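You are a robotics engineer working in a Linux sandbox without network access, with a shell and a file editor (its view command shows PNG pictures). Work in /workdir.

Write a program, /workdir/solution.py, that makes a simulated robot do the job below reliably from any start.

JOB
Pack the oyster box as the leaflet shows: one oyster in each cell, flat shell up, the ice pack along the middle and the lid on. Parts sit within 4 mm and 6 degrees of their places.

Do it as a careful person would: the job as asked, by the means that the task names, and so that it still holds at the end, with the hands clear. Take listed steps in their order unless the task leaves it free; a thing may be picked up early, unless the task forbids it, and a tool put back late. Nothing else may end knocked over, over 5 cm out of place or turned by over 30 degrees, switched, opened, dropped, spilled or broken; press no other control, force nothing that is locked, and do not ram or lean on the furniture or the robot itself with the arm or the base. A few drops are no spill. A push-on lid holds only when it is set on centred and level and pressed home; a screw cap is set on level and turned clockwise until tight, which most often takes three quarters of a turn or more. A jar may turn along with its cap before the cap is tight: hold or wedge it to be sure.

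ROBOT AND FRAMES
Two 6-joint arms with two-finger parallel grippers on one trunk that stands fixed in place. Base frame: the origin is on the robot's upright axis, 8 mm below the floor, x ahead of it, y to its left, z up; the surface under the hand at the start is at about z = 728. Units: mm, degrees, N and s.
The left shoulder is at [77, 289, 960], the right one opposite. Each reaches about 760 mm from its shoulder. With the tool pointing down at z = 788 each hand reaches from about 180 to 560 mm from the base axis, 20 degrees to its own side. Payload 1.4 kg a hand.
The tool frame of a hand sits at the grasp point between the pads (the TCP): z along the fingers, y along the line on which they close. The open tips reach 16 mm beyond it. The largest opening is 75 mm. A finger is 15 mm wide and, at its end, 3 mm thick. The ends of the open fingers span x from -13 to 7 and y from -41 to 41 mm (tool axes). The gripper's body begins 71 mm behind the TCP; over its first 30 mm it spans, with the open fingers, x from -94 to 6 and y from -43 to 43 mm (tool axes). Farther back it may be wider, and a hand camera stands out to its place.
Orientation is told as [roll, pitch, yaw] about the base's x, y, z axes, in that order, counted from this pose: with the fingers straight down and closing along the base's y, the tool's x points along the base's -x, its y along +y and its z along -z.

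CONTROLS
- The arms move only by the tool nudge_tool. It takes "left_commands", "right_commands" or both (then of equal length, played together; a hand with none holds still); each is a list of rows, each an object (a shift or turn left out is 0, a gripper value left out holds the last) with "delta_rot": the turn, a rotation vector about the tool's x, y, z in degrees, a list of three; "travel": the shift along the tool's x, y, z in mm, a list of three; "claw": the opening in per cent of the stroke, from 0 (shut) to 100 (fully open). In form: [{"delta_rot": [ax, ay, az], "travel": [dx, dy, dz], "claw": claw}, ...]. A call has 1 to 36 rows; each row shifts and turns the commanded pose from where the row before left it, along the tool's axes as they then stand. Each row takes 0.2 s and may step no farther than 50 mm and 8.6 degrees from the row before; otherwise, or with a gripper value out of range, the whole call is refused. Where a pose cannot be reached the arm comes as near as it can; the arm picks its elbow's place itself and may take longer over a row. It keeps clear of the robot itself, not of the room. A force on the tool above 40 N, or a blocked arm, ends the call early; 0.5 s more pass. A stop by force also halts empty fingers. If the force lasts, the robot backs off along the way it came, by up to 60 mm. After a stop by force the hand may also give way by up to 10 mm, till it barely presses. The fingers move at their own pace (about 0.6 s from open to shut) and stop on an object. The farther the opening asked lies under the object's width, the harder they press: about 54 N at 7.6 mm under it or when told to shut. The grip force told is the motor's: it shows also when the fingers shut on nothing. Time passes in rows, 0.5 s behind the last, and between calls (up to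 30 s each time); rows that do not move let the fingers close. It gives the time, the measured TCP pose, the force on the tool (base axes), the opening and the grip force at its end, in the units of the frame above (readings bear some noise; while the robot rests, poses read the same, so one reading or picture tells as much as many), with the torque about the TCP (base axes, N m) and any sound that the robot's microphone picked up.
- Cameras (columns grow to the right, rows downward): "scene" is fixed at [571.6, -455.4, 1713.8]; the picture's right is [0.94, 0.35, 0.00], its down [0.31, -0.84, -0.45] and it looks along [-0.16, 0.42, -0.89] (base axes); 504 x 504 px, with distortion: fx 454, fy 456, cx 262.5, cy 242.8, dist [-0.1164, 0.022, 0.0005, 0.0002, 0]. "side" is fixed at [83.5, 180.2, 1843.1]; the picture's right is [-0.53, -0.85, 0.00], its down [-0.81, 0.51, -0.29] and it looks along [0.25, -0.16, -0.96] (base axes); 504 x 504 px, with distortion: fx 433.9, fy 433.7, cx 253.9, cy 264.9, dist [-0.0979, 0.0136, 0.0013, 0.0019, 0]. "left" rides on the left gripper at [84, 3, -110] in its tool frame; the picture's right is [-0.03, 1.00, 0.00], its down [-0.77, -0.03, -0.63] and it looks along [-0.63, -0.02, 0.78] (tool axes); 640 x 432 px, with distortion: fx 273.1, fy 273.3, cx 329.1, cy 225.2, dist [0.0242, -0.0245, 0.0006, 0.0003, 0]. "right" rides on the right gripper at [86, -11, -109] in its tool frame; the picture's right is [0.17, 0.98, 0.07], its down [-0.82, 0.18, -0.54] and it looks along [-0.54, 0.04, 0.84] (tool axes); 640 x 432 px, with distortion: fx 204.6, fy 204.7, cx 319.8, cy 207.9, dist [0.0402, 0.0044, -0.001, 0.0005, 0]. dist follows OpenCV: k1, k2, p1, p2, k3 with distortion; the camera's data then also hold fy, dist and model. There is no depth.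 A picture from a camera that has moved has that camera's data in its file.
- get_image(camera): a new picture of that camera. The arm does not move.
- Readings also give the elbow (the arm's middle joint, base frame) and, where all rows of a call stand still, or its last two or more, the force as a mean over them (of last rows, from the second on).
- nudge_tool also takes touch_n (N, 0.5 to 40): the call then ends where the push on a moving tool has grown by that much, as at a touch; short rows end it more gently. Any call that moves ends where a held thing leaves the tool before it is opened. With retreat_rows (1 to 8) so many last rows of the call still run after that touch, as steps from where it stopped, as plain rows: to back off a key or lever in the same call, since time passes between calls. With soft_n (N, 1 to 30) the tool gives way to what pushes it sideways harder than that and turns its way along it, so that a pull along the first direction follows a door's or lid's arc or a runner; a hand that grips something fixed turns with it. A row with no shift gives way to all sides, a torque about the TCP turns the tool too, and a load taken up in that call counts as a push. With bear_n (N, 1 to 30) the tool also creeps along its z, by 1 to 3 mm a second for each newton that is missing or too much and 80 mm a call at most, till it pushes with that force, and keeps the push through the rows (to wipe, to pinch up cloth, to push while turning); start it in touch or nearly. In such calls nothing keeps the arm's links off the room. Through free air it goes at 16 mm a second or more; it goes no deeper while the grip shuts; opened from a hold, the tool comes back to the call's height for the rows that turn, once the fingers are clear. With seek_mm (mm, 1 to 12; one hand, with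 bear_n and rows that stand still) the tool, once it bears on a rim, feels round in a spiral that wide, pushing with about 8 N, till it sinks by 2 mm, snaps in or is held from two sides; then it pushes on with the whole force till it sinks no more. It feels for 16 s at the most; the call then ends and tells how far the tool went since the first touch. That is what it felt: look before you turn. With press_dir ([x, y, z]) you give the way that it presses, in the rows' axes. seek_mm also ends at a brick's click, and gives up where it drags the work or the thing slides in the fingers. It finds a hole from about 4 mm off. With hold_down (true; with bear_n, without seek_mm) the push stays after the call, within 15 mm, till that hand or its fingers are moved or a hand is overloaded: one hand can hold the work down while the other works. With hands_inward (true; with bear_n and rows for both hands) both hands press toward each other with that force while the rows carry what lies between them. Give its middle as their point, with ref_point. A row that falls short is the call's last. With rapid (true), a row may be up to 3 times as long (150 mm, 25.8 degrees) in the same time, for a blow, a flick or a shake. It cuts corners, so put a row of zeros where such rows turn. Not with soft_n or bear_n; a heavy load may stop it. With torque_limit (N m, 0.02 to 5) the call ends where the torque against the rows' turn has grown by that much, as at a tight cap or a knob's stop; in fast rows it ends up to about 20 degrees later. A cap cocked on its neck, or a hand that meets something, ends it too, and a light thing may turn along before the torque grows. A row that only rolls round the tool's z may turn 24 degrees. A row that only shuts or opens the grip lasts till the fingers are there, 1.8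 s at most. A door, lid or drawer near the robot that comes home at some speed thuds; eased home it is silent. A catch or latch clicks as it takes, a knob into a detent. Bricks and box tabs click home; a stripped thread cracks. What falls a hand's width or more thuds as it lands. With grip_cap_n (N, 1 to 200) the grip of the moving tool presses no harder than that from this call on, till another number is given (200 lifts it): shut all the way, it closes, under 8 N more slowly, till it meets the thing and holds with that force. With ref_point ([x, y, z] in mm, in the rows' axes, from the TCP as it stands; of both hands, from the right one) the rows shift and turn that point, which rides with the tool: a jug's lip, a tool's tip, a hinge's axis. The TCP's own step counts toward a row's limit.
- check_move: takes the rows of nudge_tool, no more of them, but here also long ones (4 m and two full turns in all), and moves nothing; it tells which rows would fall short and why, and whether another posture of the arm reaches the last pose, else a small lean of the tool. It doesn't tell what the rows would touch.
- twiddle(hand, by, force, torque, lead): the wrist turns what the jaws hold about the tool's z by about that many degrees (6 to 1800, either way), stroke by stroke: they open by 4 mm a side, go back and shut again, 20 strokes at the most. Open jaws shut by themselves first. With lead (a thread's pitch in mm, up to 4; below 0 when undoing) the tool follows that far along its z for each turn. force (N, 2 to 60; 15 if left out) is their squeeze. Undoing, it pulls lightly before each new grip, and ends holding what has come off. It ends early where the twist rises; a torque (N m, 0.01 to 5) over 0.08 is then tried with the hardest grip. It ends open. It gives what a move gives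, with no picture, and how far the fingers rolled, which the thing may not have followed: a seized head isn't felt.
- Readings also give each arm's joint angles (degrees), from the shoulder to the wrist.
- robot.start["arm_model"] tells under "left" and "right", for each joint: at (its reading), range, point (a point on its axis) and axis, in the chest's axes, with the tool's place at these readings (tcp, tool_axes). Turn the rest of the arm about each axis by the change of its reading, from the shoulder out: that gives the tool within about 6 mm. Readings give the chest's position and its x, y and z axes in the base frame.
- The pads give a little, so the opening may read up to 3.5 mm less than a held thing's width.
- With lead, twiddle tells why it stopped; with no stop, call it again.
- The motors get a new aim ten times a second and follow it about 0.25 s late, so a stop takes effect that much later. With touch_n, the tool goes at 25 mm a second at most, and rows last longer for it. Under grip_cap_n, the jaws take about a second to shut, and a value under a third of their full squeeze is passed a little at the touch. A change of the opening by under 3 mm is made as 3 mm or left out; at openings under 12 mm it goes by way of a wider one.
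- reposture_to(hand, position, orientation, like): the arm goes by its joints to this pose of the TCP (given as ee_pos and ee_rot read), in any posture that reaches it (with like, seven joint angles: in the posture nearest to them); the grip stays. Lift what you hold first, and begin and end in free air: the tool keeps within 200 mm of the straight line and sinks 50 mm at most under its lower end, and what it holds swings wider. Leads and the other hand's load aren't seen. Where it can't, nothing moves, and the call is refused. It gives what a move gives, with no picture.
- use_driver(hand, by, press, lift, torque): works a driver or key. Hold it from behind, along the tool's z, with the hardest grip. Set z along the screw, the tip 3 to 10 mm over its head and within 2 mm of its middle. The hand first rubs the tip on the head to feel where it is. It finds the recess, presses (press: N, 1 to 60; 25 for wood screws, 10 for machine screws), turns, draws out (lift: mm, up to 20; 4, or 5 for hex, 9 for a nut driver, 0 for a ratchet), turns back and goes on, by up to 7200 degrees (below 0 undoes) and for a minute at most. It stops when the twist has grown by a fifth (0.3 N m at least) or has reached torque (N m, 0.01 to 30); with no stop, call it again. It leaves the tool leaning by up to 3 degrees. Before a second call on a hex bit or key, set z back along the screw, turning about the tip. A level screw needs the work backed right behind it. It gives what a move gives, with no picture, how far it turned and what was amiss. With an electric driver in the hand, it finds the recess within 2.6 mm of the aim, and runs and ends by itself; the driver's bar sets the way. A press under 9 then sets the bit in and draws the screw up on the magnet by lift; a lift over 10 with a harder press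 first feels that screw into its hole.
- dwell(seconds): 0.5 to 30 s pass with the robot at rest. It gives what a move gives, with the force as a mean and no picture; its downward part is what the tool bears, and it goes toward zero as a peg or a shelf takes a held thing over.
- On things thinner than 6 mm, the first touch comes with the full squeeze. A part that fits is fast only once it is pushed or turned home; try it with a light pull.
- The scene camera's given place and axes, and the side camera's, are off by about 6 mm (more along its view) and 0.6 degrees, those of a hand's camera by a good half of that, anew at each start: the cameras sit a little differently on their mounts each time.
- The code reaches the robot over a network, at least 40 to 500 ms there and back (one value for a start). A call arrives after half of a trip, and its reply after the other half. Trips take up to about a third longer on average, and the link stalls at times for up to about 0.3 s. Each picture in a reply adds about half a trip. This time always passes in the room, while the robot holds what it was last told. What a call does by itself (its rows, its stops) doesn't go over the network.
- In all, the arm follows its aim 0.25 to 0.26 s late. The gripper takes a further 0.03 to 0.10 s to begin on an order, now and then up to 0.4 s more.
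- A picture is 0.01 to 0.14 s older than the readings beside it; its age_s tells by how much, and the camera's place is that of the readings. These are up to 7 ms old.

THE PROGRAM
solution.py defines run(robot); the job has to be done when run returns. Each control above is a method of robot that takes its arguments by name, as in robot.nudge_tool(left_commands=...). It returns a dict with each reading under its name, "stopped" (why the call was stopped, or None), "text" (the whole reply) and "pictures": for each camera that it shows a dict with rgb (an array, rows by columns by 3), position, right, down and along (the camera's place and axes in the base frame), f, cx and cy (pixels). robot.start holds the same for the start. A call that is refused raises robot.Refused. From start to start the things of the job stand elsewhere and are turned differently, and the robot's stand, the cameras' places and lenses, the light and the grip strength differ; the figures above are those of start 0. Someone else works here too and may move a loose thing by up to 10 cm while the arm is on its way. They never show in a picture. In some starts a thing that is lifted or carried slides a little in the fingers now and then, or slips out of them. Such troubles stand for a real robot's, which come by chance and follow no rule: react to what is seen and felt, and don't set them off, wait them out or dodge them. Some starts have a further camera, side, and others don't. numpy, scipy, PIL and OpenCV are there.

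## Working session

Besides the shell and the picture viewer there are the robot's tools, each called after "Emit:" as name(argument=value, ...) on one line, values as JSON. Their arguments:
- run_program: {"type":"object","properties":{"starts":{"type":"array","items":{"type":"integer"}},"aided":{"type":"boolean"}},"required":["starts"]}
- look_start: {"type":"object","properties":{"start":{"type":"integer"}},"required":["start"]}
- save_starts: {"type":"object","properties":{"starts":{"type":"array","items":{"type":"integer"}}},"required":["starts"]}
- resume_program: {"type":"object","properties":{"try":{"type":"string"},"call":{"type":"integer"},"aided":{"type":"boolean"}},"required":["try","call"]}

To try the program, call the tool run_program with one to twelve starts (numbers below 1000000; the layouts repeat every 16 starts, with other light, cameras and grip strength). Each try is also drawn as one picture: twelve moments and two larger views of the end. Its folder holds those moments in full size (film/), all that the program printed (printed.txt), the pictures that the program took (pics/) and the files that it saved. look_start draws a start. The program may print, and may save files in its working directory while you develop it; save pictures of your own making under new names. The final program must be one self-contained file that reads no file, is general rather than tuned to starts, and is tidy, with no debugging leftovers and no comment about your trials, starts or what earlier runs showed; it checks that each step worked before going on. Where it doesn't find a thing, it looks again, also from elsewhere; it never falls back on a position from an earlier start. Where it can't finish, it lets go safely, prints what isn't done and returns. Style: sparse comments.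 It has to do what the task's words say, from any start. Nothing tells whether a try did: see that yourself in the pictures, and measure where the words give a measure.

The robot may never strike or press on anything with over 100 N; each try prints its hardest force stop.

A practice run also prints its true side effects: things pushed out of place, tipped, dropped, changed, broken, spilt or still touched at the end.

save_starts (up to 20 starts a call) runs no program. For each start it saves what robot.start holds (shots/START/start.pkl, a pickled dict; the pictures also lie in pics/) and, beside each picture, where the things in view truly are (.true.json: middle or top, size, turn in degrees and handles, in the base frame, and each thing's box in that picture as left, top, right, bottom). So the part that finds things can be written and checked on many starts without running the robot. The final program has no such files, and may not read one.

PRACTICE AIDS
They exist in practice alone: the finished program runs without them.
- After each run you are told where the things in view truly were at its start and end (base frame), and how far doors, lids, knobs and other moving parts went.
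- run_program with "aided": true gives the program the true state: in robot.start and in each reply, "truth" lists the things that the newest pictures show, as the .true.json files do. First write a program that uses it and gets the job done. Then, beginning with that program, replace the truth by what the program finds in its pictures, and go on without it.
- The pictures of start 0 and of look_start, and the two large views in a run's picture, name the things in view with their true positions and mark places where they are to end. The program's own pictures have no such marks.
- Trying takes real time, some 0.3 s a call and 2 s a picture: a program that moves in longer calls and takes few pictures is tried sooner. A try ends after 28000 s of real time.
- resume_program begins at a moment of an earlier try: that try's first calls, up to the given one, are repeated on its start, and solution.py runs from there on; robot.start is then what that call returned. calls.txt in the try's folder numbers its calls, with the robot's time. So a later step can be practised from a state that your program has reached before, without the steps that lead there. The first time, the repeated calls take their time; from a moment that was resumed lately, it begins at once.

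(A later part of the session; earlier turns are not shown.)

```bash
cd /workdir; ls; wc -l src/*; cat src/08_plan.py
```

```text
dev
pics
runs
shots
solution.py
src
start0
v
   238 src/01_base.py
   171 src/02_models.py
    91 src/03_view.py
   227 src/04_fit.py
   121 src/05_calibrate.py
   287 src/06_search.py
   218 src/07_arm.py
   380 src/08_plan.py
   621 src/09_job.py
  2354 total


# ---------------------------------------------------------------- planning

# Where the pads may take a thing and how high, its width there, the way that they close, how far the hand may lean,
# and the weight in N that it then bears.
Grip = namedtuple("Grip", "places height width yaw pitch roll weight")
GRIPS = {
    "long divider": Grip([(x, 0) for x in (0, -14, 14, -66, 66)], 28, 4, 0, 30, 8, 0),
    "short divider": Grip([(x, 0) for x in (-22, 22, -55, 55)], 28, 4, 0, 30, 8, 0),
    "oyster": Grip([(-8, 0)], 21.8, 51.5, 0, 40, 12, 0.55),
    "overturned oyster": Grip([(-8, 0)], 8.6, 51.5, 0, 45, 4, 0.55),
    "ice pack": Grip([(x, 0) for x in (0, -22, 22, -73, 73)], 11.5, 54, 0, 45, 12, 1.3),
    "lid": Grip([(x, 0) for x in (0, -15, 15)], 22.5, 15.4, 0, 30, 12, 0.8),
    "block": Grip([(x, y) for x in (-75, 75) for y in (-47, 47)], 18, 16, 90, 40, 0, 0),
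    "box": Grip([(x, y) for x in (0, -41, 41, -83, 83) for y in (-105, 105)], 59, 6, 0, 30, 0, 0),
}
# An oyster that lies too near a wall is taken by its narrow end.
OYSTER_END, OYSTER_END_WIDTH = (29, 0), 36
PAD, TIP = (-2, 0, 7.5), [(5, 0, 14.8), (-6.7, 0, 13.4)]
Leg = namedtuple("Leg", "part arm taking holding goal strain")
STRETCHED = (-25, 48, 30, 55, -30, -105), (25, 62, 33, 80, 30, 105)


@lru_cache(None)
def all_grasps(kind, scale, by_end=False):
    """The hand's poses in the thing's frame as it takes it and as it then holds it, and what each costs."""
    grip, taking, holding, costs = GRIPS[kind], [], [], []
    places = [OYSTER_END] if by_end else grip.places
    for (x, y), yaw, pitch, roll in itertools.product(places, (0, 180), range(-grip.pitch, grip.pitch + 1, 5),
                                                      range(-grip.roll, grip.roll + 1, 4)):
        hand = turn_z(grip.yaw + yaw) @ turn_y(pitch) @ DOWN @ inverse(shift(*PAD))
        higher = {"ice pack": 0.22, "oyster": -0.15, "overturned oyster": 0.45}.get(kind, 0) * abs(roll)
        place = shift(x * scale, y * scale, grip.height * scale + higher - apply(hand, TIP)[:, 2].min() - 7.3)
        if kind == "overturned oyster":
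            place = inverse(on_flat_shell(scale)) @ place
        taking.append(place @ turn_x(roll) @ hand)
        holding.append(taking[-1] if "oyster" in kind or kind == "ice pack" else place @ hand)
        costs.append((pitch / 20) ** 2 + (roll / 6) ** 2 + (x / 40) ** 2)
    return np.array(taking), np.array(holding), np.array(costs)


def grasps(part):
    """Like all_grasps, but grasps like those that have just failed cost more."""
    taking, holding, costs = all_grasps(part.aspect, part.scale, part.by_end)
    for failed in part.failed_grasps:
        costs = costs + [1.5 * (max(difference(pose, failed)) < 9) for pose in taking]
    return taking, holding, costs


def grip_width(part):
    return (OYSTER_END_WIDTH if part.by_end else GRIPS[part.kind].width) * part.scale


def room_to_trunk(arm, q, enough):
    """The robot keeps its hands well off its trunk, and goes by its readings in that."""
    pose = forward(arm.side, q)
    return min(Solid(shape, pose).clearance(TRUNK, enough + 14) for shape in (hand_shape(STROKE), arm.camera_shape)) - 14


def room(arm, q, scene, gap=None, enough=15.0):
    """The least distance between the arm, with its load, and anything else."""
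    least = room_to_trunk(arm, q, enough)
    for k, (solid, margin) in enumerate(zip(arm.solids(q, gap), (10, 10, 10, 0, 3, 0))):
        for other in scene + [TRUNK] * (k > 1):
            least = min(least, solid.clearance(other, enough + margin + other.berth) - margin - other.berth)
    return least


def misfit(pose, goals):
    """How far a pose is from the nearest goal, as a share of what the job allows."""
    return min(np.max(np.divide(difference(pose, goal), (4, 6))) for goal in goals)


def information(view, part, scene):
    """What a view would tell of a part's pose, in units of 2 mm and one degree."""
    edges = Edges(view, part, scene)
    jacobian = edges.jacobian(part.pose) * (2, 2, 2, 1, 1, 1)
    return 0.05 * jacobian.T * edges.length @ jacobian


class Planner:
    def __init__(self, arms, table):
        self.arms, self.table, self.random = arms, table, np.random.default_rng(0)

    def other(self, arm):
        return self.arms[arm is self.arms[0]]

    def things(self, *ignored):
        return self.table.without(*ignored) + [Solid(TOP_SHAPE, shift(z=self.table.height))]

    def obstacles(self, arm):
        other_arm = [Solid(solid.shape, solid.pose, 15) for solid in self.other(arm).solids()]
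        return self.things(*[each.load for each in self.arms]) + other_arm

    def in_box(self, poses):
        return covers(self.table.the("box").corners, poses[..., :3, 3])

    def rise(self, poses):
        """How far a thing has to be lifted from there to be free."""
        over_rim = self.table.height + RIM * self.table.scale + 14 - poses[..., 2, 3] + OYSTER_TOP * overturned(poses)
        return np.maximum(30, self.in_box(poses) * over_rim)

    def headroom(self, part, hand):
        """How far above its hold on a part the open hand is clear of everything."""
        tops = [other.corners[:, 2].max() for other in self.table.parts
                if other.kind != "leaflet" and covers(other.corners, hand[:3, 3], -65)]
        return max(self.rise(part.pose) + 12, max(tops, default=0) + 25 - hand[2, 3])

    def lift(self, arm):
        """The hand's pose at which the part that it has just gripped is well clear."""
        hand = arm.load.pose @ inverse(arm.held)
        poses = [arm.above(hand, self.rise(arm.load.pose) + more) for more in (0, 10, 20, 30)]
        return next((pose for pose in poses if room(arm, arm.solve(pose), self.obstacles(arm)) > 14), poses[-1])

    def lean(self, arm, goal):
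        """The slight tilt of the held part at which the fingers have most room, and that room."""
        choices = []
        for roll, pitch in itertools.product(range(-4, 5, 2), range(-6, 7, 3)):
            lean = turn_x(roll) @ turn_y(pitch)
            hand = Solid(hand_shape(round(arm.gap + 6)), goal @ lean @ inverse(arm.held))
            space = min(hand.clearance(other, 3) for other in self.things(arm.load))
            reach = min(joint_room(arm.solve(hand.pose)), 4)
            choices.append((space + reach - 0.25 * np.hypot(roll, pitch), lean, space))
        return max(choices, key=lambda choice: choice[0])[1:]

    def route(self, arm, goal, gap=None):
        """Waypoints on a free way to these joint angles."""
        scene, start = self.obstacles(arm), arm.angles
        at_ends = min(room(arm, start, scene), room(arm, goal, scene, gap))

        @lru_cache(None)
        def free(a, b, margin):
            path = np.linspace(a, b, int(np.max(np.abs(np.subtract(b, a)) / (2.5, 2.5, 3, 5, 5, 10))) + 2)
            return all(room(arm, q, scene, gap) > margin for q in path[1:])

        def lifted(q, angle):
            return [np.clip(q + (0, -angle, 0, angle, 0, 0), JOINT_LOW, JOINT_HIGH)] * (angle > 0)

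        drawn_in = np.r_[(start[0] + goal[0]) / 2, 0, 100, 75, (start[4:] + goal[4:]) / 2]
        outward = [arm.solve(shift(x, 0, z) @ arm.pose) for x, z in ((30, 0), (70, 0), (70, 20), (120, 0), (120, 30))]
        ways_out = [[]] + [[q] for q in outward if joint_room(q) > 0]
        for margin, clear, middle, (first, last) in itertools.product(
                (at_ends - 3, min(at_ends, 7) - 3), ways_out, ([], [drawn_in], [arm.home]),
                sorted(itertools.product((0, 6, 14, 26), repeat=2), key=sum)):
            waypoints = clear + lifted([start, *clear][-1], first) + middle + lifted(goal, last) + [goal]
            if all(free(tuple(a), tuple(b), margin) for a, b in zip([start] + waypoints, waypoints)):
                return waypoints
        raise Trouble(f"there is no free way for the {arm.side} arm")

    def viewpoint(self, arms, parts, known=(), keep_clear=(), stretched=False):
        """The arm and the joint angles whose picture would add most to the known views of these parts."""
        choices = []
        for arm in arms:
            scene = self.obstacles(arm) + [Solid(solid.shape, solid.pose, 15) for solid in keep_clear]
            screens = self.table.parts + self.other(arm).solids()[:5] + [TRUNK]
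            before = [np.eye(6) + sum(information(view, part, screens) for view in known) for part in parts]
            postures = self.random.uniform(*STRETCHED, (400, 6)) if stretched else self.postures_facing(arm, parts[0].middle)
            for q in itertools.islice((q for q in postures if room(arm, q, scene, enough=30) > 28), 50):
                view = copy(arm.lens)
                view.pose = arm.pose_at(q) @ arm.mount
                gain = sum(np.linalg.slogdet(old + information(view, part, screens))[1] - np.linalg.slogdet(old)[1]
                           for old, part in zip(before, parts))
                choices.append((gain / len(parts) - np.abs(q - arm.q).max() / 200, arm, q))
        if not choices:
            raise Trouble(f"no hand can look at the {parts[0].kind}")
        return max(choices, key=lambda choice: choice[0])[1:]

    def postures_facing(self, arm, point, count=3000):
        """Joint angles at which the camera faces the point, the nearest first."""
        poses = np.tile(np.eye(4), (count, 1, 1))
        angles = self.random.uniform(-1, 1, (count, 3)) * (180, 35, 35)
        poses[:, :3, :3] = Rotation.from_euler("zyx", angles, degrees=True).as_matrix() @ DOWN[:3, :3]
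        rays = unit(self.random.uniform((-0.45, -0.4, 1), (0.45, -0.05, 1), (count, 3)))
        sights = apply(arm.mount, rays * np.linspace(190, 550, count)[:, None])
        poses[:, :3, 3] = point - np.einsum("nij,nj->ni", poses[:, :3, :3], sights)
        q = arm.solve(poses)
        return q[(joint_room(q) > 2) & (poses[:, 2, 3] > self.table.height + 100)]

    def opening(self, arm, part, pose):
        """The finger gap that leaves as much room to the part as to its neighbours."""
        width, q, scene = grip_width(part), arm.solve(pose), self.things(part)[:-1]
        if joint_room(q) < 0:
            raise Trouble(f"the {arm.side} arm does not reach there")
        gaps = np.minimum(width + np.arange(4, 25, 2), STROKE)
        return max(gaps, key=lambda gap: min((gap - width) / 2, round(room(arm, q, scene, gap)) + 2))

    def relay_spots(self, part):
        """Poses on the ice or on the table at which a thing may be put down to be taken anew."""
        grid = Area((200, -300), (640, 300), 20).grid.reshape(-1, 2)
        spots = np.array([shift(x, y, self.table.height) for x, y in grid[covers(self.table.surely_top, grid, 30)]])
        spots = (spots[:, None] @ [turn_z(yaw) for yaw in range(0, 360, 20)]).reshape(-1, 4, 4)
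        for other in self.table.without(part):
            near = np.flatnonzero(covers(other.corners, spots[:, :3, 3], -part.shape.radius - 10))
            points = outlines(part.shape.corners, spots[near])
            on_ice = covers(other.corners, points, 10).all(1) & (other.kind == "pan")
            spots[near[on_ice], 2, 3] += ICE_LEVEL
            spots = np.delete(spots, near[covers(other.corners, points, -10).any(1) & ~on_ice], 0)
        return spots[self.random.permutation(len(spots))[:1200]]

    def reach_costs(self, part, poses, hands):
        """For each pose of a part, each arm and each grasp: how near the joints come to their limits."""
        low = poses[:, None] @ hands
        high = raised(low, 55 if "divider" in part.kind and self.in_box(poses).all() else 35)
        spare = np.stack([np.minimum(joint_room(arm.solve(low)), joint_room(arm.solve(high))) for arm in self.arms], 1)
        return np.where(spare > 3, 12 / np.maximum(spare, 3), np.inf)

    def assignment(self, parts, slots):
        """The least cost of giving each part a slot, and the pairs, the easiest first. A slot is a list of poses."""
        taking, holding, costs = all_grasps(parts[0].kind, self.table.scale)
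        starts = self.reach_costs(parts[0], np.array([part.pose for part in parts]), taking) + costs
        goals = self.table.the("box").pose @ slots
        ends = np.array([self.reach_costs(parts[0], poses, holding).min(0) for poses in goals])
        totals = np.minimum((starts[:, None] + ends).min((2, 3)), 8 + np.minimum((ends + costs).min((1, 2)), 50))
        in_the_way = np.array([self.in_box(part.pose) for part in parts])
        totals += (0.1 * np.minimum(starts.min((1, 2)), 50) - 100 * in_the_way)[:, None]
        totals -= 100 * np.array([[misfit(part.pose, poses) < 5 for poses in goals] for part in parts])
        pairs = sorted(zip(*linear_sum_assignment(totals)), key=lambda pair: totals[pair])
        return sum(totals[pair] for pair in pairs), [(parts[i], slots[j]) for i, j in pairs]

    def upending(self, oyster, hands):
        """The stations at which an oyster, stood on one end and let go, tips onto its cupped shell."""
        stands = [shift(42 * end * oyster.scale) @ turn_y(tilt * end) @ shift(*-oyster.scale * np.r_[42 * end, 0, OYSTER_RIM])
                  for end in (1, -1) for tilt in (75, 84)]
        poses = (self.relay_spots(oyster)[:400, None] @ stands).reshape(-1, 4, 4)
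        slant = np.arccos(-poses[:, 2, :3] @ hands[:, :3, 2].T) / DEG
        costs = np.where(slant < 61, (slant / 30) ** 2 - 12 * poses[:, 2, 2, None], np.inf)
        return Stations(self, oyster, poses, hands, costs[:, None])

    def stroke(self, oyster):
        """The arm and the two poses of its hand between which the fingertips roll an oyster off its side."""
        facing = np.arctan2(-oyster.pose[0, 2], oyster.pose[1, 2]) / DEG
        frame = shift(*oyster.middle[:2], self.table.floor(oyster.middle) + 17) @ turn_z(facing)
        taking, _, costs = all_grasps(oyster.kind, oyster.scale)
        ends = frame @ [shift(8, 21), shift(8, -14)]
        leg = self.choose([Stations(self, oyster, [pose], taking, costs, gap=4) for pose in ends])[1]
        if leg is None:
            raise Trouble("no hand can roll the oyster off its side")
        return leg.arm, ends @ leg.taking

    def any_carry(self, pairs, by_end=False):
        for part, slot in pairs:
            part.by_end = by_end
            if leg := self.carry(part, self.table.the("box").pose @ slot):
                return leg
        return None

    def carry(self, part, goals):
        """The next carry that brings the part toward one of the goals, if there is one."""
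        taking, holding, costs = grasps(part)
        if part.kind == "ice pack":
            costs = np.where(np.abs(holding[:, 0, 3]) < 36, costs, np.inf)
        start = Stations(self, part, [part.pose], taking, costs)
        end = self.upending(part, holding) if overturned(part.pose) else Stations(self, part, goals, holding)
        total, leg = self.choose([start, end])
        if total > 10 and part.kind in ("oyster", "ice pack") and len(spots := self.relay_spots(part)):
            detour = 6 + 3 * (part.kind == "oyster") * (spots[:, 2, 3, None, None] < self.table.height + 1)
            if overturned(part.pose):
                spots = spots @ on_flat_shell(part.scale)
            relay = Stations(self, part, spots, holding, detour), Stations(self, part, spots, taking, costs)
            total, leg = min((total, leg), self.choose([start, *relay, end]), key=lambda choice: choice[0])
        return leg

    def choose(self, plan):
        """The least cost of going by these stations, and the first leg of that way."""
        while all(stations.costs.size for stations in plan):
            total, picks = cheapest(plan)
            if total == np.inf:
                break
            if all([stations.checked(index) for stations, index in picks]):
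                (start, first), (end, (place, arm, grasp)) = picks[:2]
                return total, Leg(start.part, self.arms[arm], start.hands[grasp], end.hands[grasp], end.poses[place],
                                  start.costs[first])
        return np.inf, None

    def ease(self, part, poses):
        """The cost of the best grasp of the part at each pose, whatever is in the way."""
        taking, _, costs = grasps(part)
        easy = costs < 3.5
        return Stations(self, part, poses, taking[easy], costs[easy]).costs.min((1, 2))

    def slides(self, part, reach, *ignored):
        """Straight ways on which the part can slide over the table: four poses on each, and what each costs."""
        steps = np.arange(-reach, reach + 1, 12)
        moves = np.array(list(itertools.product(steps, steps, range(-24, 25, 8))))
        moves = moves[covers(self.table.surely_top, part.pose[:3, 3] + moves, 8)]
        moves = moves[np.linalg.norm(moves[:, :2], axis=1) < 1.2 * reach]
        ways = np.array([[shift(share * x, share * y) @ part.pose @ turn_z(share * yaw)
                          for share in (0.25, 0.5, 0.75, 1)] for x, y, yaw in moves])
        free = np.ones(len(ways), bool)
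        for other in self.table.without(part, *self.table.riders(part), *ignored):
            if part.clearance(other, 2 * reach) < 1.5 * reach:
                for k, margin in ((3, 9), (2, 6), (1, 3), (0, 0)):
                    free[free] = ~covers(other.corners, outlines(self.bulk(part), ways[free, k]), -margin).any(1)
        return ways[free], np.linalg.norm(moves[free] / (40, 40, 15), axis=1)

    def bulk(self, part):
        return apply(inverse(part.pose), np.vstack([each.corners for each in (part, *self.table.riders(part))]))

    def slide(self, part, goals, extra, *ignored):
        taking, holding, costs = grasps(part)
        return self.choose([Stations(self, part, [part.pose], taking, costs, ignored),
                            Stations(self, part, goals, holding, extra[:, None, None], ignored)])[1]

    def box_slide(self):
        """A short slide of the box that brings its cells well within reach and clear of the trunk, if one is needed."""
        box, oyster = self.table.the("box"), self.table.the("oyster")
        ways, costs = self.slides(box, 36)
        poses = np.vstack([[box.pose], ways[:, -1]])
        cells = [shift(*np.multiply((x, y, FLOOR), box.scale)) @ turn_z(90) for x, y in CELLS]
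        strain = np.minimum(np.max([self.ease(oyster, poses @ cell) for cell in cells], 0), 8)
        strain += 6 * ramp((poses[:, None] @ cells)[..., 0, 3].min(1) - TRUNK.shape.high[0], 80, 55)
        extra = 3 * (strain[1:] - strain[0]) + costs
        return self.slide(box, poses[1:], np.where((extra < -1.5) & (costs < 1.5), extra, np.inf))

    def slides_into_reach(self, part):
        """The slides that bring a part nearer: of its block if it stands in one, and of the lid if that is in the way."""
        lid, block = self.table.the("lid"), self.table.the("block")
        if self.ease(part, [part.pose]) < 3.5:
            return []
        if part.kind in ("lid", "ice pack") and part.pose[2, 3] < self.table.height + 5:
            ways, costs = self.slides(part, 156)
            leg = self.slide(part, ways[:, -1], costs + 3 * self.ease(part, ways[:, -1]))
            return [leg] if leg else []
        if part not in self.table.riders(block):
            return []
        ways, costs = self.slides(block, 180, lid)
        for rider in self.table.riders(block)[::-1]:
            costs = costs + 1.5 * self.ease(rider, ways[:, -1] @ inverse(block.pose) @ rider.pose)
            ways, costs = ways[costs < np.inf], costs[costs < np.inf]
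        lid_ways, lid_costs = self.slides(lid, 132)
        lid_goals = np.vstack([[lid.pose], lid_ways[:, -1]])
        lid_costs = np.r_[0, 2 + lid_costs + self.ease(lid, lid_goals[1:]) / 2]
        best = np.inf, []
        for k in np.argsort(costs)[:800]:
            swept = np.vstack([apply(pose, self.bulk(block)) for pose in ways[k, 1:]])
            extra = np.where(covers(swept, outlines(lid.shape.corners, lid_goals), -9).any(1), np.inf, lid_costs)
            if costs[k] + extra.min() < best[0]:
                legs = [self.slide(lid, lid_goals[[extra.argmin()]], np.zeros(1))] if extra.argmin() else []
                legs.append(self.slide(block, ways[[k], -1], np.zeros(1), lid))
                best = (costs[k] + extra.min(), legs) if all(legs) else best
        return best[1]


class Stations:
    """Poses of a part, with the cost of each arm's grasps there. Collisions are checked only when it matters."""

    def __init__(self, planner, part, poses, hands, extra=0.0, ignored=(), gap=None):
        self.arms, self.scene, self.gap = planner.arms, planner.things(part, *ignored), gap or round(grip_width(part) + 6)
        self.part, self.poses, self.hands, self.done = part, np.reshape(poses, (-1, 4, 4)), hands, set()
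        batches = np.array_split(self.poses, len(poses) // 100 + 1)
        self.costs = extra + np.vstack([planner.reach_costs(part, batch, hands) for batch in batches])

    def checked(self, index):
        """Whether this cost was final already; if not, it is now."""
        if index in self.done:
            return True
        self.done.add(index)
        arm, gap, hand = self.arms[index[1]], self.gap, self.poses[index[0]] @ self.hands[index[2]]
        space = min(room(arm, arm.solve(hand), self.scene, gap, 6), room_to_trunk(arm, arm.solve(raised(hand, 35)), 6),
                    *[Solid(jaws_shape(gap), hand).clearance(other, 6) for other in self.scene])
        self.costs[index] += 10 / (space + 4) if space > -3.2 else np.inf
        return False


def cheapest(plan):
    """The least cost of a plan of one or two carries, and the entry that it uses at each of its stations."""
    def least(costs):
        return np.unravel_index(costs.argmin(), costs.shape)

    first = plan[0].costs + plan[1].costs
    if len(plan) == 2:
        index = least(first)
        return first[index], list(zip(plan, [(0, *index[1:]), index]))
    second = plan[2].costs + plan[3].costs.min(0)
    totals = first.min((1, 2)) + second.min((1, 2))
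    spot = totals.argmin()
    down, up = least(first[spot]), least(second[spot])
    goal = plan[3].costs[:, up[0], up[1]].argmin()
    return totals[spot], list(zip(plan, [(0, *down), (spot, *down), (spot, *up), (goal, *up)]))
```

```bash
cd /workdir; cat src/09_job.py
```

```text
# ---------------------------------------------------------------- the job

# Poses of the left hand (place, roll, pitch, yaw) for the first look around; the right hand's are their counterparts.
SURVEY = [(300, 150, 980, 0, 0, 0), (420, 130, 930, 0, -20, -10), (380, 160, 900, 0, 0, -100),
          (400, 420, 880, -15, 0, -90), (350, 520, 900, -15, -15, -25), (330, 520, 900, 0, -10, 20),
          (300, 500, 930, 0, 0, 120), (400, 350, 900, 15, 0, 100), (450, 380, 900, 0, -25, 0),
          (320, 350, 900, 0, 8, 0), (430, 250, 870, 20, -5, -30), (350, 120, 900, 10, 0, 65)]
DOUBT_IN_HAND = {"long divider": (1.5, 0.6, 1.2, 0.6, 1.5, 0.5), "short divider": (1.5, 0.6, 1.2, 0.6, 1.5, 0.5),
                 "oyster": (2.5, 1.5, 1, 0.8, 0.8, 3), "ice pack": (2, 1, 1, 2, 1, 1), "lid": (2, 1, 1, 0.6, 1, 0.6)}
DOUBT_SLID = (5, 0.7, 4, 0.7, 7, 0.7)
DOUBT_OF_VIEW = (1, 1, 1, 0.25, 0.25, 0.25)
PATIENCE = 6
# The leaflet's steps: what goes in, where, how high, and the sets of turns to choose from.
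STEPS = [("long divider", [(0, 0)], FLOOR, [(0, 180)]),
         ("short divider", [(-41, 0), (41, 0)], FLOOR, [(90, -90)]),
         ("oyster", CELLS, FLOOR, [(90,), (-90,)]),
         ("ice pack", [(0, 0)], DIVIDER_TOP, [(0, 180)]),
         ("lid", [(0, 0)], RIM - LID_PLUG, [(0, 180)])]


def drawn_back(hand):
    """The pose from which the open fingers come straight down round a thing."""
    return shift(*22 * unit(UP - hand[2, 1] * hand[:3, 1])) @ hand


class Errand:
    """A held part on its way to a place, which is given in the frame of the anchor."""

    def __init__(self, leg, source, target):
        self.part, self.arm, self.holding, self.origin = leg.part, leg.arm, leg.holding, leg.part.pose
        self.source, self.old_place = source, inverse(source.pose) @ self.origin
        self.target, self.new_place = target, inverse(target.pose) @ leg.goal
        if source is not TRUNK:
            pitch, (x, y) = BLOCK_PITCH * source.scale, self.old_place[:2, 3]
            slot = shift(x, pitch * round(y / pitch), BLOCK_PLATE * source.scale)
            self.old_place = slot @ turn_z(180 * (self.old_place[0, 0] < 0))
        self.set_out()

    def head_for(self, anchor, place):
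        self.anchor, self.place, self.lean, self.watcher, self.tries = anchor, place, np.eye(4), None, 0
        self.to_box = anchor is not TRUNK and anchor.kind == "box"

    def set_out(self):
        self.head_for(self.target, self.new_place)

    def turn_back(self):
        self.head_for(self.source, self.old_place)

    @property
    def goal(self):
        return self.anchor.pose @ self.place

    @property
    def height(self):
        return (self.arm.pose - self.hand(0))[2, 3]

    @property
    def miss(self):
        return to_twist(inverse(self.goal) @ self.part.pose)[[0, 1, 5]]

    def hand(self, height, x=0.0, y=0.0, yaw=0.0, pitch=0.0):
        """The hand's pose that holds the part so far off its place."""
        pose = self.goal @ from_twist((x, y, 0, 0, pitch, yaw)) @ self.lean
        return self.arm.above(pose @ inverse(self.arm.held), height)

    def trace(self, offsets):
        self.arm.follow(self.arm.solve(np.array([self.hand(*offset) for offset in offsets])), touching=True)

    def wiggle(self, top, bottom, sway, count=30):
        """Lowers the part, swaying it in x, y and yaw, so that it finds its way in."""
        steps = np.arange(count + 1)
        sways = sway * np.sin(steps[:, None] * (1.05, 1.05, 0.63) + (1.57, 0, 0))
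        sways *= ramp(np.minimum(steps, count - steps), 0, 3)[:, None]
        self.trace(np.c_[np.linspace(top, bottom, count + 1), sways])

    def expect_below(self, height):
        if self.height > height:
            raise Trouble(f"the {self.part.kind} caught on something")


class Job:
    def __init__(self, robot):
        self.arms, self.table = [Arm(robot, side) for side in SHOULDER], Table()
        self.planner = Planner(self.arms, self.table)
        self.part, self.errand, self.homes = None, None, {}
        self.left_to_do = [kind for kind, *_ in STEPS]

    # Looking

    def picture(self, arm):
        view = arm.picture()
        view.mask([arm.solids()[3], TRUNK] + self.planner.other(arm).solids()[:5])
        return view

    def tour(self, arm):
        views = []
        for x, y, z, roll, pitch, yaw in SURVEY:
            if arm.side == "right":
                y, roll, yaw = 20 - 0.8 * y, -roll, -yaw
            q = backward(arm.side, shift(x, y, z) @ turn_z(yaw) @ turn_y(pitch) @ turn_x(roll) @ DOWN)
            arm.travel([np.clip(q, JOINT_LOW + 0.1, JOINT_HIGH - 0.1)], gap=STROKE)
            views.append(arm.picture())
        arm.travel([arm.home])
        trim_camera(arm, views)
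        return views

    def survey(self):
        """Calibrates the arms and finds all things."""
        table = self.table
        table.parts = []
        for arm in self.arms:
            arm.resync()
        self.arms[1].travel([self.arms[1].home])
        views = self.tour(self.arms[0]) + self.tour(self.arms[1])
        calibration = Calibration(self.arms, views)
        for width in (20, 12, 8, 4, 2, 1, 0.7, 0.5, 0.5):
            calibration.step(width)
        table.find_lid(views)
        for kind in ("box", "ice pack", None):
            for width in (3, 2, 1.5, 1):
                calibration.step(width, table, table.parts)
            if kind:
                table.find(kind, views)
        table.find_leaflet(views)
        dividers = table.find_dividers(views)
        table.find_oysters(views)
        oysters = table.every("oyster")
        views += self.look(self.arms[:1], dividers, 3, views)
        views += self.look(self.arms[:1], table.parts[:2], 1, views, stretched=True)
        views += self.look(self.arms[1:], oysters, 1, views, stretched=True)
        for part in oysters + 2 * table.every("ice pack"):
            views += self.look(self.arms[1:], [part], 1, views)
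        calibration = Calibration(self.arms, views)
        for width in (12, 8, 5, 4, 3, 2, 1.5, 1, 0.7, 0.6, 0.6):
            calibration.step(width, table, table.parts[:3] * (width < 4))
        table.add_dividers(views)
        table.study_oysters(views)
        table.find_pan(views, np.array([part.middle for part in oysters]))
        table.surely_top = np.vstack([part.corners for part in table.parts])
        self.homes = {part: part.pose for part in table.every("block") + table.every("box")}

    def look(self, arms, parts, count, known=(), stretched=False):
        views = []
        for _ in range(count):
            arm, q = self.planner.viewpoint(arms, parts, [*known, *views], stretched=stretched)
            self.move(arm, q, STROKE)
            views.append(self.picture(arm))
        return views

    def riders(self, part):
        return [rider for rider in self.table.riders(part) if all(rider is not arm.load for arm in self.arms)]

    def confirm(self, part, views, doubt=None):
        """Corrects the pose of a standing part from these views. A divider's block may have gone along with it."""
        riders, block = self.riders(part), self.table.the("block")
        doubt = doubt or level(4, 3, 120 / part.shape.radius, 0.3)
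        twin, fit = fit_twice(part, part.pose, views, self.table.without(part, *riders), doubt, riders)
        if not convincing(part, fit):
            raise Trouble(f"the {part.kind} is not where it was")
        if "divider" in part.kind and part in self.riders(block):
            others = [other for other in (block, *self.riders(block)) if other is not part]
            moved = [other.at(twin.pose @ inverse(part.pose) @ other.pose) for other in others]
            if support(moved, views, [twin, *moved]).share > support(others, views, [twin, *others]).share:
                riders = others
        part.move(twin.pose, riders)

    def sight(self, holder, views):
        """Finds the box or the block as it stands to the first view's camera, and fits the other views to it."""
        riders = self.riders(holder)
        holder.move(levelled(holder.pose, self.table.height), riders)
        self.confirm(holder, views, level(4, 4, 0.8, 1.8, 0.2))
        first = views[0].pose
        if len(views) > 1:
            for view in views:
                register(view, [holder, *riders], self.table.parts, DOUBT_OF_VIEW)
            change = first @ inverse(views[0].pose)
            holder.move(change @ holder.pose, riders)
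            for view in views:
                view.pose = change @ view.pose

    def inspect(self, errand, strict=True, reach=0):
        """Finds the held part, up to this reach along its length, and its place, as they stand to the hand."""
        part, arm = errand.part, errand.arm
        self.check_hold(arm)
        views = [self.picture(each) for each in (arm, errand.watcher) if each]
        part.pose = arm.pose @ arm.held
        if errand.anchor is not TRUNK:
            self.sight(errand.anchor, views)
        scene = self.table.without(part)
        twin, fit = fit_twin(part, part.pose, views, scene, DOUBT_IN_HAND[part.kind], 40)
        starts = [(twin if convincing(part, fit) else part).pose @ shift(x) for x in range(-reach, reach + 1, 12)]
        slid, slid_fit = max((fit_twin(part, pose, views, scene, DOUBT_SLID, 150) for pose in starts),
                             key=lambda found: merit(found[1]))
        if slid_fit.share > fit.share + (0.045 if "divider" in part.kind else 0.07):
            twin, fit = slid, slid_fit
        if convincing(part, fit):
            part.pose, arm.held = twin.pose, inverse(arm.pose) @ twin.pose
        elif strict and fit.length > 25:
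            raise Trouble(f"the {part.kind} is not in the fingers as it was")

    def locate(self, part):
        """Looks at a part, and for it if it is no longer there; tells whether it was found."""
        arms, views, riders = [arm for arm in self.arms if not arm.load], [], self.riders(part)
        for least in (1, 1, 0) if part.pattern else (0.85, 0.8, 0):
            views += self.look(arms, [part], 2, views)
            twin, fit = self.table.search(part, riders, views)
            if fit.share > least and fit.length > 16 * len(views) and convincing(twin, fit):
                part.move(twin.pose, riders)
                return True
        return False

    # Moving

    def move(self, arm, q, gap=None):
        other = self.planner.other(arm)
        if joint_room(q) < 0:
            raise Trouble(f"the {arm.side} arm does not reach there")
        if not other.load:
            self.park(other)
        arm.travel(self.planner.route(arm, q, gap), 30 if arm.load else 40, gap)

    def park(self, arm):
        if np.abs(arm.q - arm.home).max() > 5:
            other = self.planner.other(arm)
            try:
                way = self.planner.route(arm, arm.home)
            except Trouble:
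                other.travel(self.planner.route(other, other.home))
                way = self.planner.route(arm, arm.home)
            arm.travel(way)

    def lose(self, arm):
        """Takes it that what the hand held lies beneath it now."""
        part, arm.load = arm.load, None
        part.pose = self.table.lacking(part, *self.riders(part)).set_down(part, arm.pose @ arm.held)

    def check_hold(self, arm):
        kind, width = arm.load.kind, grip_width(arm.load)
        widest = width + 1 if kind == "oyster" and not arm.load.by_end else 1.1 * width + 0.4
        if not max(1, 0.8 * width - 4) < arm.gap < widest:
            self.lose(arm)
            raise Trouble(f"the {kind} is not in the fingers")

    def grip(self, leg):
        part, arm = leg.part, leg.arm
        self.part = part
        hand, in_cell = part.pose @ leg.taking, part.kind == "oyster" and self.planner.in_box(part.pose)
        hover = 12 if in_cell else 0
        self.move(arm, arm.solve(arm.above(hand, self.planner.headroom(part, hand))), STROKE)
        views = [self.picture(arm)]
        self.confirm(part, views)
        part.failed_grasps += (leg.taking,)
        hand = part.pose @ leg.taking
        arm.steer(arm.above(drawn_back(hand), hover), gap=self.planner.opening(arm, part, hand))
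        arm.expect_down_at(drawn_back(hand), hover + 11)
        self.confirm(part, views + [self.picture(arm)])
        hand = part.pose @ leg.taking
        arm.settle(arm.above(drawn_back(hand), hover), 2.8, 4 if in_cell else 2)
        arm.settle(hand, 1.5, 7)
        arm.expect_down_at(hand, 5)
        if in_cell:
            self.sight(self.table.the("box"), [self.picture(arm)])
        x, y, z = (inverse(arm.pose) @ part.pose @ leg.taking)[:3, 3]
        if in_cell and abs(y) > 7:
            raise Trouble("a finger came down outside the oyster's cell")
        arm.shut(12 if part.by_end else 200)
        arm.load, arm.held = part, shift(x, 0, z) @ inverse(leg.holding)
        self.check_hold(arm)
        part.failed_grasps = ()

    def release(self, arm):
        part, arm.load = arm.load, None
        gap = self.planner.opening(arm, part, arm.pose)
        for _ in range(3):
            if arm.loosen(gap):
                break
            arm.steer(arm.above(arm.pose, 3), touching=True)
        else:
            arm.set_gap(gap)
        hand = arm.pose
        arm.steer(arm.above(drawn_back(hand), 0), 5, touching=True)
        arm.steer(arm.above(hand, self.planner.headroom(part, hand)), 12)
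        arm.set_gap(STROKE)

    def slide(self, leg):
        part, arm, riders = leg.part, leg.arm, self.riders(leg.part)
        self.grip(leg)
        try:
            arm.steer(leg.goal @ inverse(arm.held), 5, touching=True)
        finally:
            part.move(levelled(arm.pose @ arm.held, self.table.height), riders)
            self.release(arm)
        self.confirm(part, [self.picture(arm)])
        part.move(levelled(part.pose, self.table.height), riders)

    def roll_upright(self, oyster):
        self.part = oyster
        arm, (first, last) = self.planner.stroke(oyster)
        self.move(arm, arm.solve(arm.above(first, self.planner.headroom(oyster, first))), 4)
        for pose in first, last, arm.above(last, self.planner.headroom(oyster, last)):
            arm.steer(pose, 4, touching=True)
        self.find_again(oyster)

    def find_again(self, oyster):
        oyster.pose = self.table.lacking(oyster).set_down(oyster, oyster.pose)
        if not self.locate(oyster):
            raise Trouble("the oyster rolled away")

    def pick(self, leg):
        self.grip(leg)
        leg.arm.steer(self.planner.lift(leg.arm), touching=True)
        self.check_hold(leg.arm)

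    def slot_in(self, errand):
        """Dips one end of a divider into the box and leans it on the wall, so that the other end clears the rim."""
        part, arm, scale = errand.part, errand.arm, self.table.scale
        rim, dip = (RIM - FLOOR) * scale, 8 / part.shape.high[0] / DEG
        dipped = raised(errand.goal @ [turn_y(dip), turn_y(-dip)] @ inverse(arm.held), rim)
        end = (1, -1)[joint_room(arm.solve(dipped)).argmax()]
        arm.settle(errand.hand(rim + 12, -5 * end, pitch=dip * end), 2, 4)
        arm.steer(errand.hand(rim, -5 * end, pitch=dip * end), 4)
        stops = (rim, -5, dip), (rim, 5, dip), (rim - 9, 10, 0.4 * dip), (rim - 15, 9, 0)
        errand.trace([(height, x * end, 0, 0, pitch * end) for a, b in zip(stops, stops[1:])
                      for height, x, pitch in np.linspace(a, b, 7)[1:]])
        errand.expect_below(rim - 7)
        if not self.hangs_level(errand):
            raise Trouble(f"one end of the {part.kind} caught on the rim")
        for sway in (0, 2, 0.8), (0, 3, 1.3), (0, 3.5, 1.8):
            arm.settle(errand.hand(43 * scale), 1.7, 2, touching=True)
            errand.wiggle(41 * scale, 24 * scale, sway)
            if self.hangs_level(errand) and errand.height < 31 * scale:
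                break
        else:
            raise Trouble(f"the {part.kind} does not find its slots")
        errand.wiggle(24 * scale, -2, (0, 1, 0.4), 14)
        errand.expect_below(18 * scale)
        for _ in range(3):
            arm.press(-8 * UP)
            self.inspect(errand, strict=False)
            if errand.height < 3 and abs(part.pose[2, 0]) < 2 * DEG:
                return
            self.shift_grip(errand)
        raise Trouble(f"the {part.kind} does not go down to the bottom")

    def shift_grip(self, errand):
        """Lets a divider that stands in its slots settle, and takes it anew."""
        arm = errand.arm
        arm.set_gap(16)
        arm.steer(arm.above(arm.pose, 4), touching=True)
        for height in 9, 0:
            arm.steer(arm.above(errand.goal @ errand.holding, height), 4, touching=True)
        arm.set_gap(0)
        arm.held = inverse(errand.holding)

    def hangs_level(self, errand):
        self.inspect(errand)
        return abs(errand.part.pose[2, 0]) < 2.5 * DEG

    def ease_in(self, errand, depth, sway):
        """Lowers a part into a shallow seat."""
        arm, depth = errand.arm, depth * self.table.scale
        arm.steer(errand.hand(depth + 5), 4)
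        self.inspect(errand)
        arm.settle(errand.hand(depth + 4), 1, 6)
        errand.wiggle(depth + 2, -4, sway)

    def stand_in_block(self, errand):
        for offset in 0, 1.2, -1.2:
            errand.place = errand.old_place @ shift(y=offset)
            self.ease_in(errand, BLOCK_TOP - BLOCK_PLATE + 3, (0, 1, 0.4))
            if errand.height < 4:
                return
        raise Trouble(f"the {errand.part.kind} does not go back into the block")

    def lay_down(self, errand):
        arm = errand.arm
        arm.steer(errand.hand(self.planner.rise(errand.goal) - 9))
        arm.steer(errand.hand(14), 6)
        errand.expect_below(22)
        self.inspect(errand)
        offset = -errand.part.drift
        for tolerance in 1.2, 1.4, 1.6, 2, 2.4:
            arm.settle(errand.hand(10, *offset), 1.5, 3)
            arm.steer(errand.hand(-1.5, *offset), 3, touching=True)
            if errand.height > 2:
                arm.steer(errand.hand(-5, *offset), 3, touching=True)
            errand.expect_below(6)
            self.inspect(errand, strict=False)
            miss = errand.miss + errand.part.drift
            if not errand.to_box or np.linalg.norm(miss * (1, 1, 0.5)) < tolerance:
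                break
            offset = np.clip(offset - 0.5 * miss, -3.5, 3.5)

    def hold_suits(self, errand):
        """Whether the part, as it now sits in the fingers, can be brought into its place."""
        arm = errand.arm
        if errand.part.kind == "oyster":
            errand.lean, space = self.planner.lean(arm, errand.goal)
            return space > -3.5
        height = 50 if "divider" in errand.part.kind else 10
        return difference(errand.hand(height) @ arm.held, errand.goal)[1] < 2.5

    def put(self, errand):
        part, arm, box = errand.part, errand.arm, self.table.the("box")
        may_turn_back = errand.to_box and not self.planner.in_box(errand.origin)
        errand.tries += 1
        if may_turn_back and errand.tries > 4:
            return self.put_back(errand)
        self.move(arm, arm.solve(errand.hand(self.planner.rise(errand.goal))))
        if overturned(errand.origin):
            return self.put_overturned(errand)
        if errand.to_box and part.kind != "oyster":
            part.pose = arm.pose @ arm.held
            errand.watcher, q = self.planner.viewpoint([self.planner.other(arm)], [part, box], [self.picture(arm)],
                                                       arm.solids(arm.solve(errand.hand(0))))
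            self.move(errand.watcher, q, STROKE)
        self.inspect(errand, reach=24 if errand.watcher else 0)
        if errand.to_box and not self.hold_suits(errand) and may_turn_back:
            return self.put_back(errand)
        if "divider" in part.kind:
            return self.put_divider(errand)
        if errand.to_box and part.kind == "lid":
            self.ease_in(errand, LID_PLUG, (2, 2, 0.5))
            arm.press(-28 * UP)
            errand.expect_below(4)
        else:
            self.lay_down(errand)
        part.pose = errand.goal @ levelled(inverse(errand.goal) @ arm.pose @ arm.held, 0)
        self.release(arm)
        at_release = errand.miss
        self.review(errand, [self.picture(each) for each in (arm, errand.watcher) if each])
        if errand.to_box and (part.kind == "ice pack" or misfit(part.pose, [errand.goal]) > 0.55):
            self.review(errand, self.look(self.arms, [box, part], 2))
        part.drift = np.clip(0.7 * errand.to_box * (errand.miss - at_release), -2.5, 2.5)

    def review(self, errand, views):
        """Measures how a part lies after it has been let go."""
        if errand.to_box:
            self.sight(errand.anchor, views)
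        self.confirm(errand.part, views, level(3, 3, 120 / errand.part.shape.radius, 0.5, 0.5))

    def put_divider(self, errand):
        if errand.to_box:
            self.slot_in(errand)
        else:
            self.stand_in_block(errand)
        errand.part.pose = errand.goal
        self.release(errand.arm)

    def put_overturned(self, errand):
        errand.arm.steer(errand.hand(1), 4, touching=True)
        errand.part.pose = errand.goal
        self.release(errand.arm)
        self.find_again(errand.part)

    def put_back(self, errand):
        errand.turn_back()
        try:
            self.put(errand)
        except Trouble:
            errand.set_out()
            raise

    # Packing

    def misfit(self, part, slot):
        return misfit(part.pose, self.table.the("box").pose @ slot)

    def advance(self, parts, slots):
        """Does the next carry toward these slots, or the slides that it needs; tells whether it did any."""
        block, box = self.table.the("block"), self.table.the("box")
        if all(arm.load is None for arm in self.arms):
            pairs = [(part, slot) for part, slot in self.planner.assignment(parts, slots)[1]
                     if self.misfit(part, slot) > (0.92 if part.failed_grasps else 0.75)]
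            if not pairs:
                return False
            if fallen := [part for part in parts if part.kind == "oyster" and lies_on_side(part.pose)]:
                self.roll_upright(fallen[0])
                return True
            leg = self.planner.any_carry(pairs)
            self.part = leg.part if leg else pairs[0][0]
            if (leg is None or leg.strain > 6) and self.bring_nearer(self.part):
                return True
            if leg is None and self.shift_box():
                return True
            if leg is None and self.part.kind == "oyster":
                leg = self.planner.any_carry(pairs, by_end=True)
            if leg is None:
                raise Trouble(f"no hand can bring the {self.part.kind} to its place")
            source = block if "divider" in leg.part.kind and leg.part in self.riders(block) else TRUNK
            self.errand = Errand(leg, source, box if self.planner.in_box(leg.goal) else TRUNK)
            self.pick(leg)
        self.put(self.errand)
        return True

    def bring_nearer(self, part):
        legs = self.planner.slides_into_reach(part)
        for leg in legs:
            self.slide(leg)
        return bool(legs)

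    def shift_box(self):
        leg = self.planner.box_slide()
        if leg:
            self.slide(leg)
        return bool(leg)

    def prepare_box(self):
        box = self.table.the("box")
        if difference(box.pose, self.homes[box])[0] < 8:
            self.shift_box()

    def tidy_up(self):
        """Slides the block or the box back if it has come far from its place."""
        for part, home in self.homes.items():
            if np.any(np.greater(difference(part.pose, home), (43, 25))):
                goals = between(part.pose, home, 12, 8)[-3:]
                leg = self.planner.slide(part, goals, np.arange(3, 0, -1))
                if leg is None:
                    raise Trouble(f"the {part.kind} cannot be slid back")
                self.slide(leg)
                return True
        return False

    def lift_hands(self):
        for arm in self.arms:
            if arm.load and arm.gap < 1:
                self.lose(arm)
            if not arm.load and arm.reading("gripper_force") > 5:
                arm.set_gap(arm.gap + 5)
            lowest = arm.pose @ arm.held if arm.load else raised(arm.pose, -30)
            floor = self.table.height + (RIM * self.table.scale + 14 if self.planner.in_box(lowest) else 35)
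            if lowest[2, 3] < floor - 5:
                arm.steer(arm.above(arm.pose, floor - lowest[2, 3]), 5, touching=True)

    def recover(self):
        """Gets the hands clear and sees how things stand."""
        self.lift_hands()
        block, box = self.table.the("block"), self.table.the("box")
        parts = [block] if self.part in self.riders(block) else [box] if self.errand else []
        if not any(arm.load for arm in self.arms):
            parts.append(self.part)
        for part in [part for part in parts if not self.locate(part)]:
            if not self.locate(part):
                raise Trouble(f"the {part.kind} was not found")
        for other in self.table.every("oyster"):
            if other is not self.part and other.clearance(self.part) < 3:
                self.locate(other)

    def persist(self, step, rounds):
        """Repeats a step until it has nothing more to do, taking stock whenever it went wrong."""
        troubles = []
        for _ in range(rounds):
            try:
                if troubles and self.part:
                    self.recover()
                if not step():
                    return
                troubles = []
            except Trouble as trouble:
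                troubles.append(str(trouble))
                if troubles.count(str(trouble)) > PATIENCE:
                    raise
                print(f"Trying again: {trouble}.")
        raise Trouble(troubles[-1] if troubles else f"the {self.part.kind} does not come to lie in its place")

    def attempt(self, step, rounds):
        """Like persist, for a step without which the packing can go on."""
        try:
            self.persist(step, rounds)
        except Trouble as trouble:
            print(f"Going on, though {trouble}.")
            self.lift_hands()

    def pack(self, kind, spots, height, turns):
        choices = [[[shift(*np.multiply((x, y, height), self.table.scale)) @ turn_z(yaw) for yaw in yaws]
                    for x, y in spots] for yaws in turns]
        parts = self.table.every(kind)
        slots = min(choices, key=lambda slots: self.planner.assignment(parts, slots)[0])
        self.persist(lambda: self.advance(parts, slots), 7 + 3 * len(parts))
        self.left_to_do.remove(kind)
        if kind in ("short divider", "ice pack"):
            self.attempt(self.tidy_up, 6)

    def let_go(self, arm):
        """Takes a held part back to where it came from or, failing that, lowers it until it rests on something."""
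        try:
            self.put_back(self.errand)
        except Trouble:
            while arm.load:
                hand = raised(arm.pose, -12)
                arm.steer(arm.above(hand, 0), 3, touching=True)
                if (arm.pose - hand)[2, 3] > 6:
                    arm.load.pose = arm.pose @ arm.held
                    self.release(arm)

    def withdraw(self):
        self.lift_hands()
        for arm in sorted(self.arms, key=lambda arm: arm.load is None):
            if arm.load:
                self.let_go(arm)
            self.park(arm)


def run(robot):
    job = Job(robot)
    try:
        job.persist(job.survey, 3)
        job.attempt(job.prepare_box, 3)
        for step in STEPS:
            job.pack(*step)
    except (Trouble, robot.Refused) as trouble:
        print(f"Giving up: {trouble}. Not packed: {', '.join(job.left_to_do)}.")
    else:
        print("The box is packed and closed.")
    try:
        job.withdraw()
    except (Trouble, robot.Refused) as trouble:
        print(f"The hands may not be clear: {trouble}.")
```

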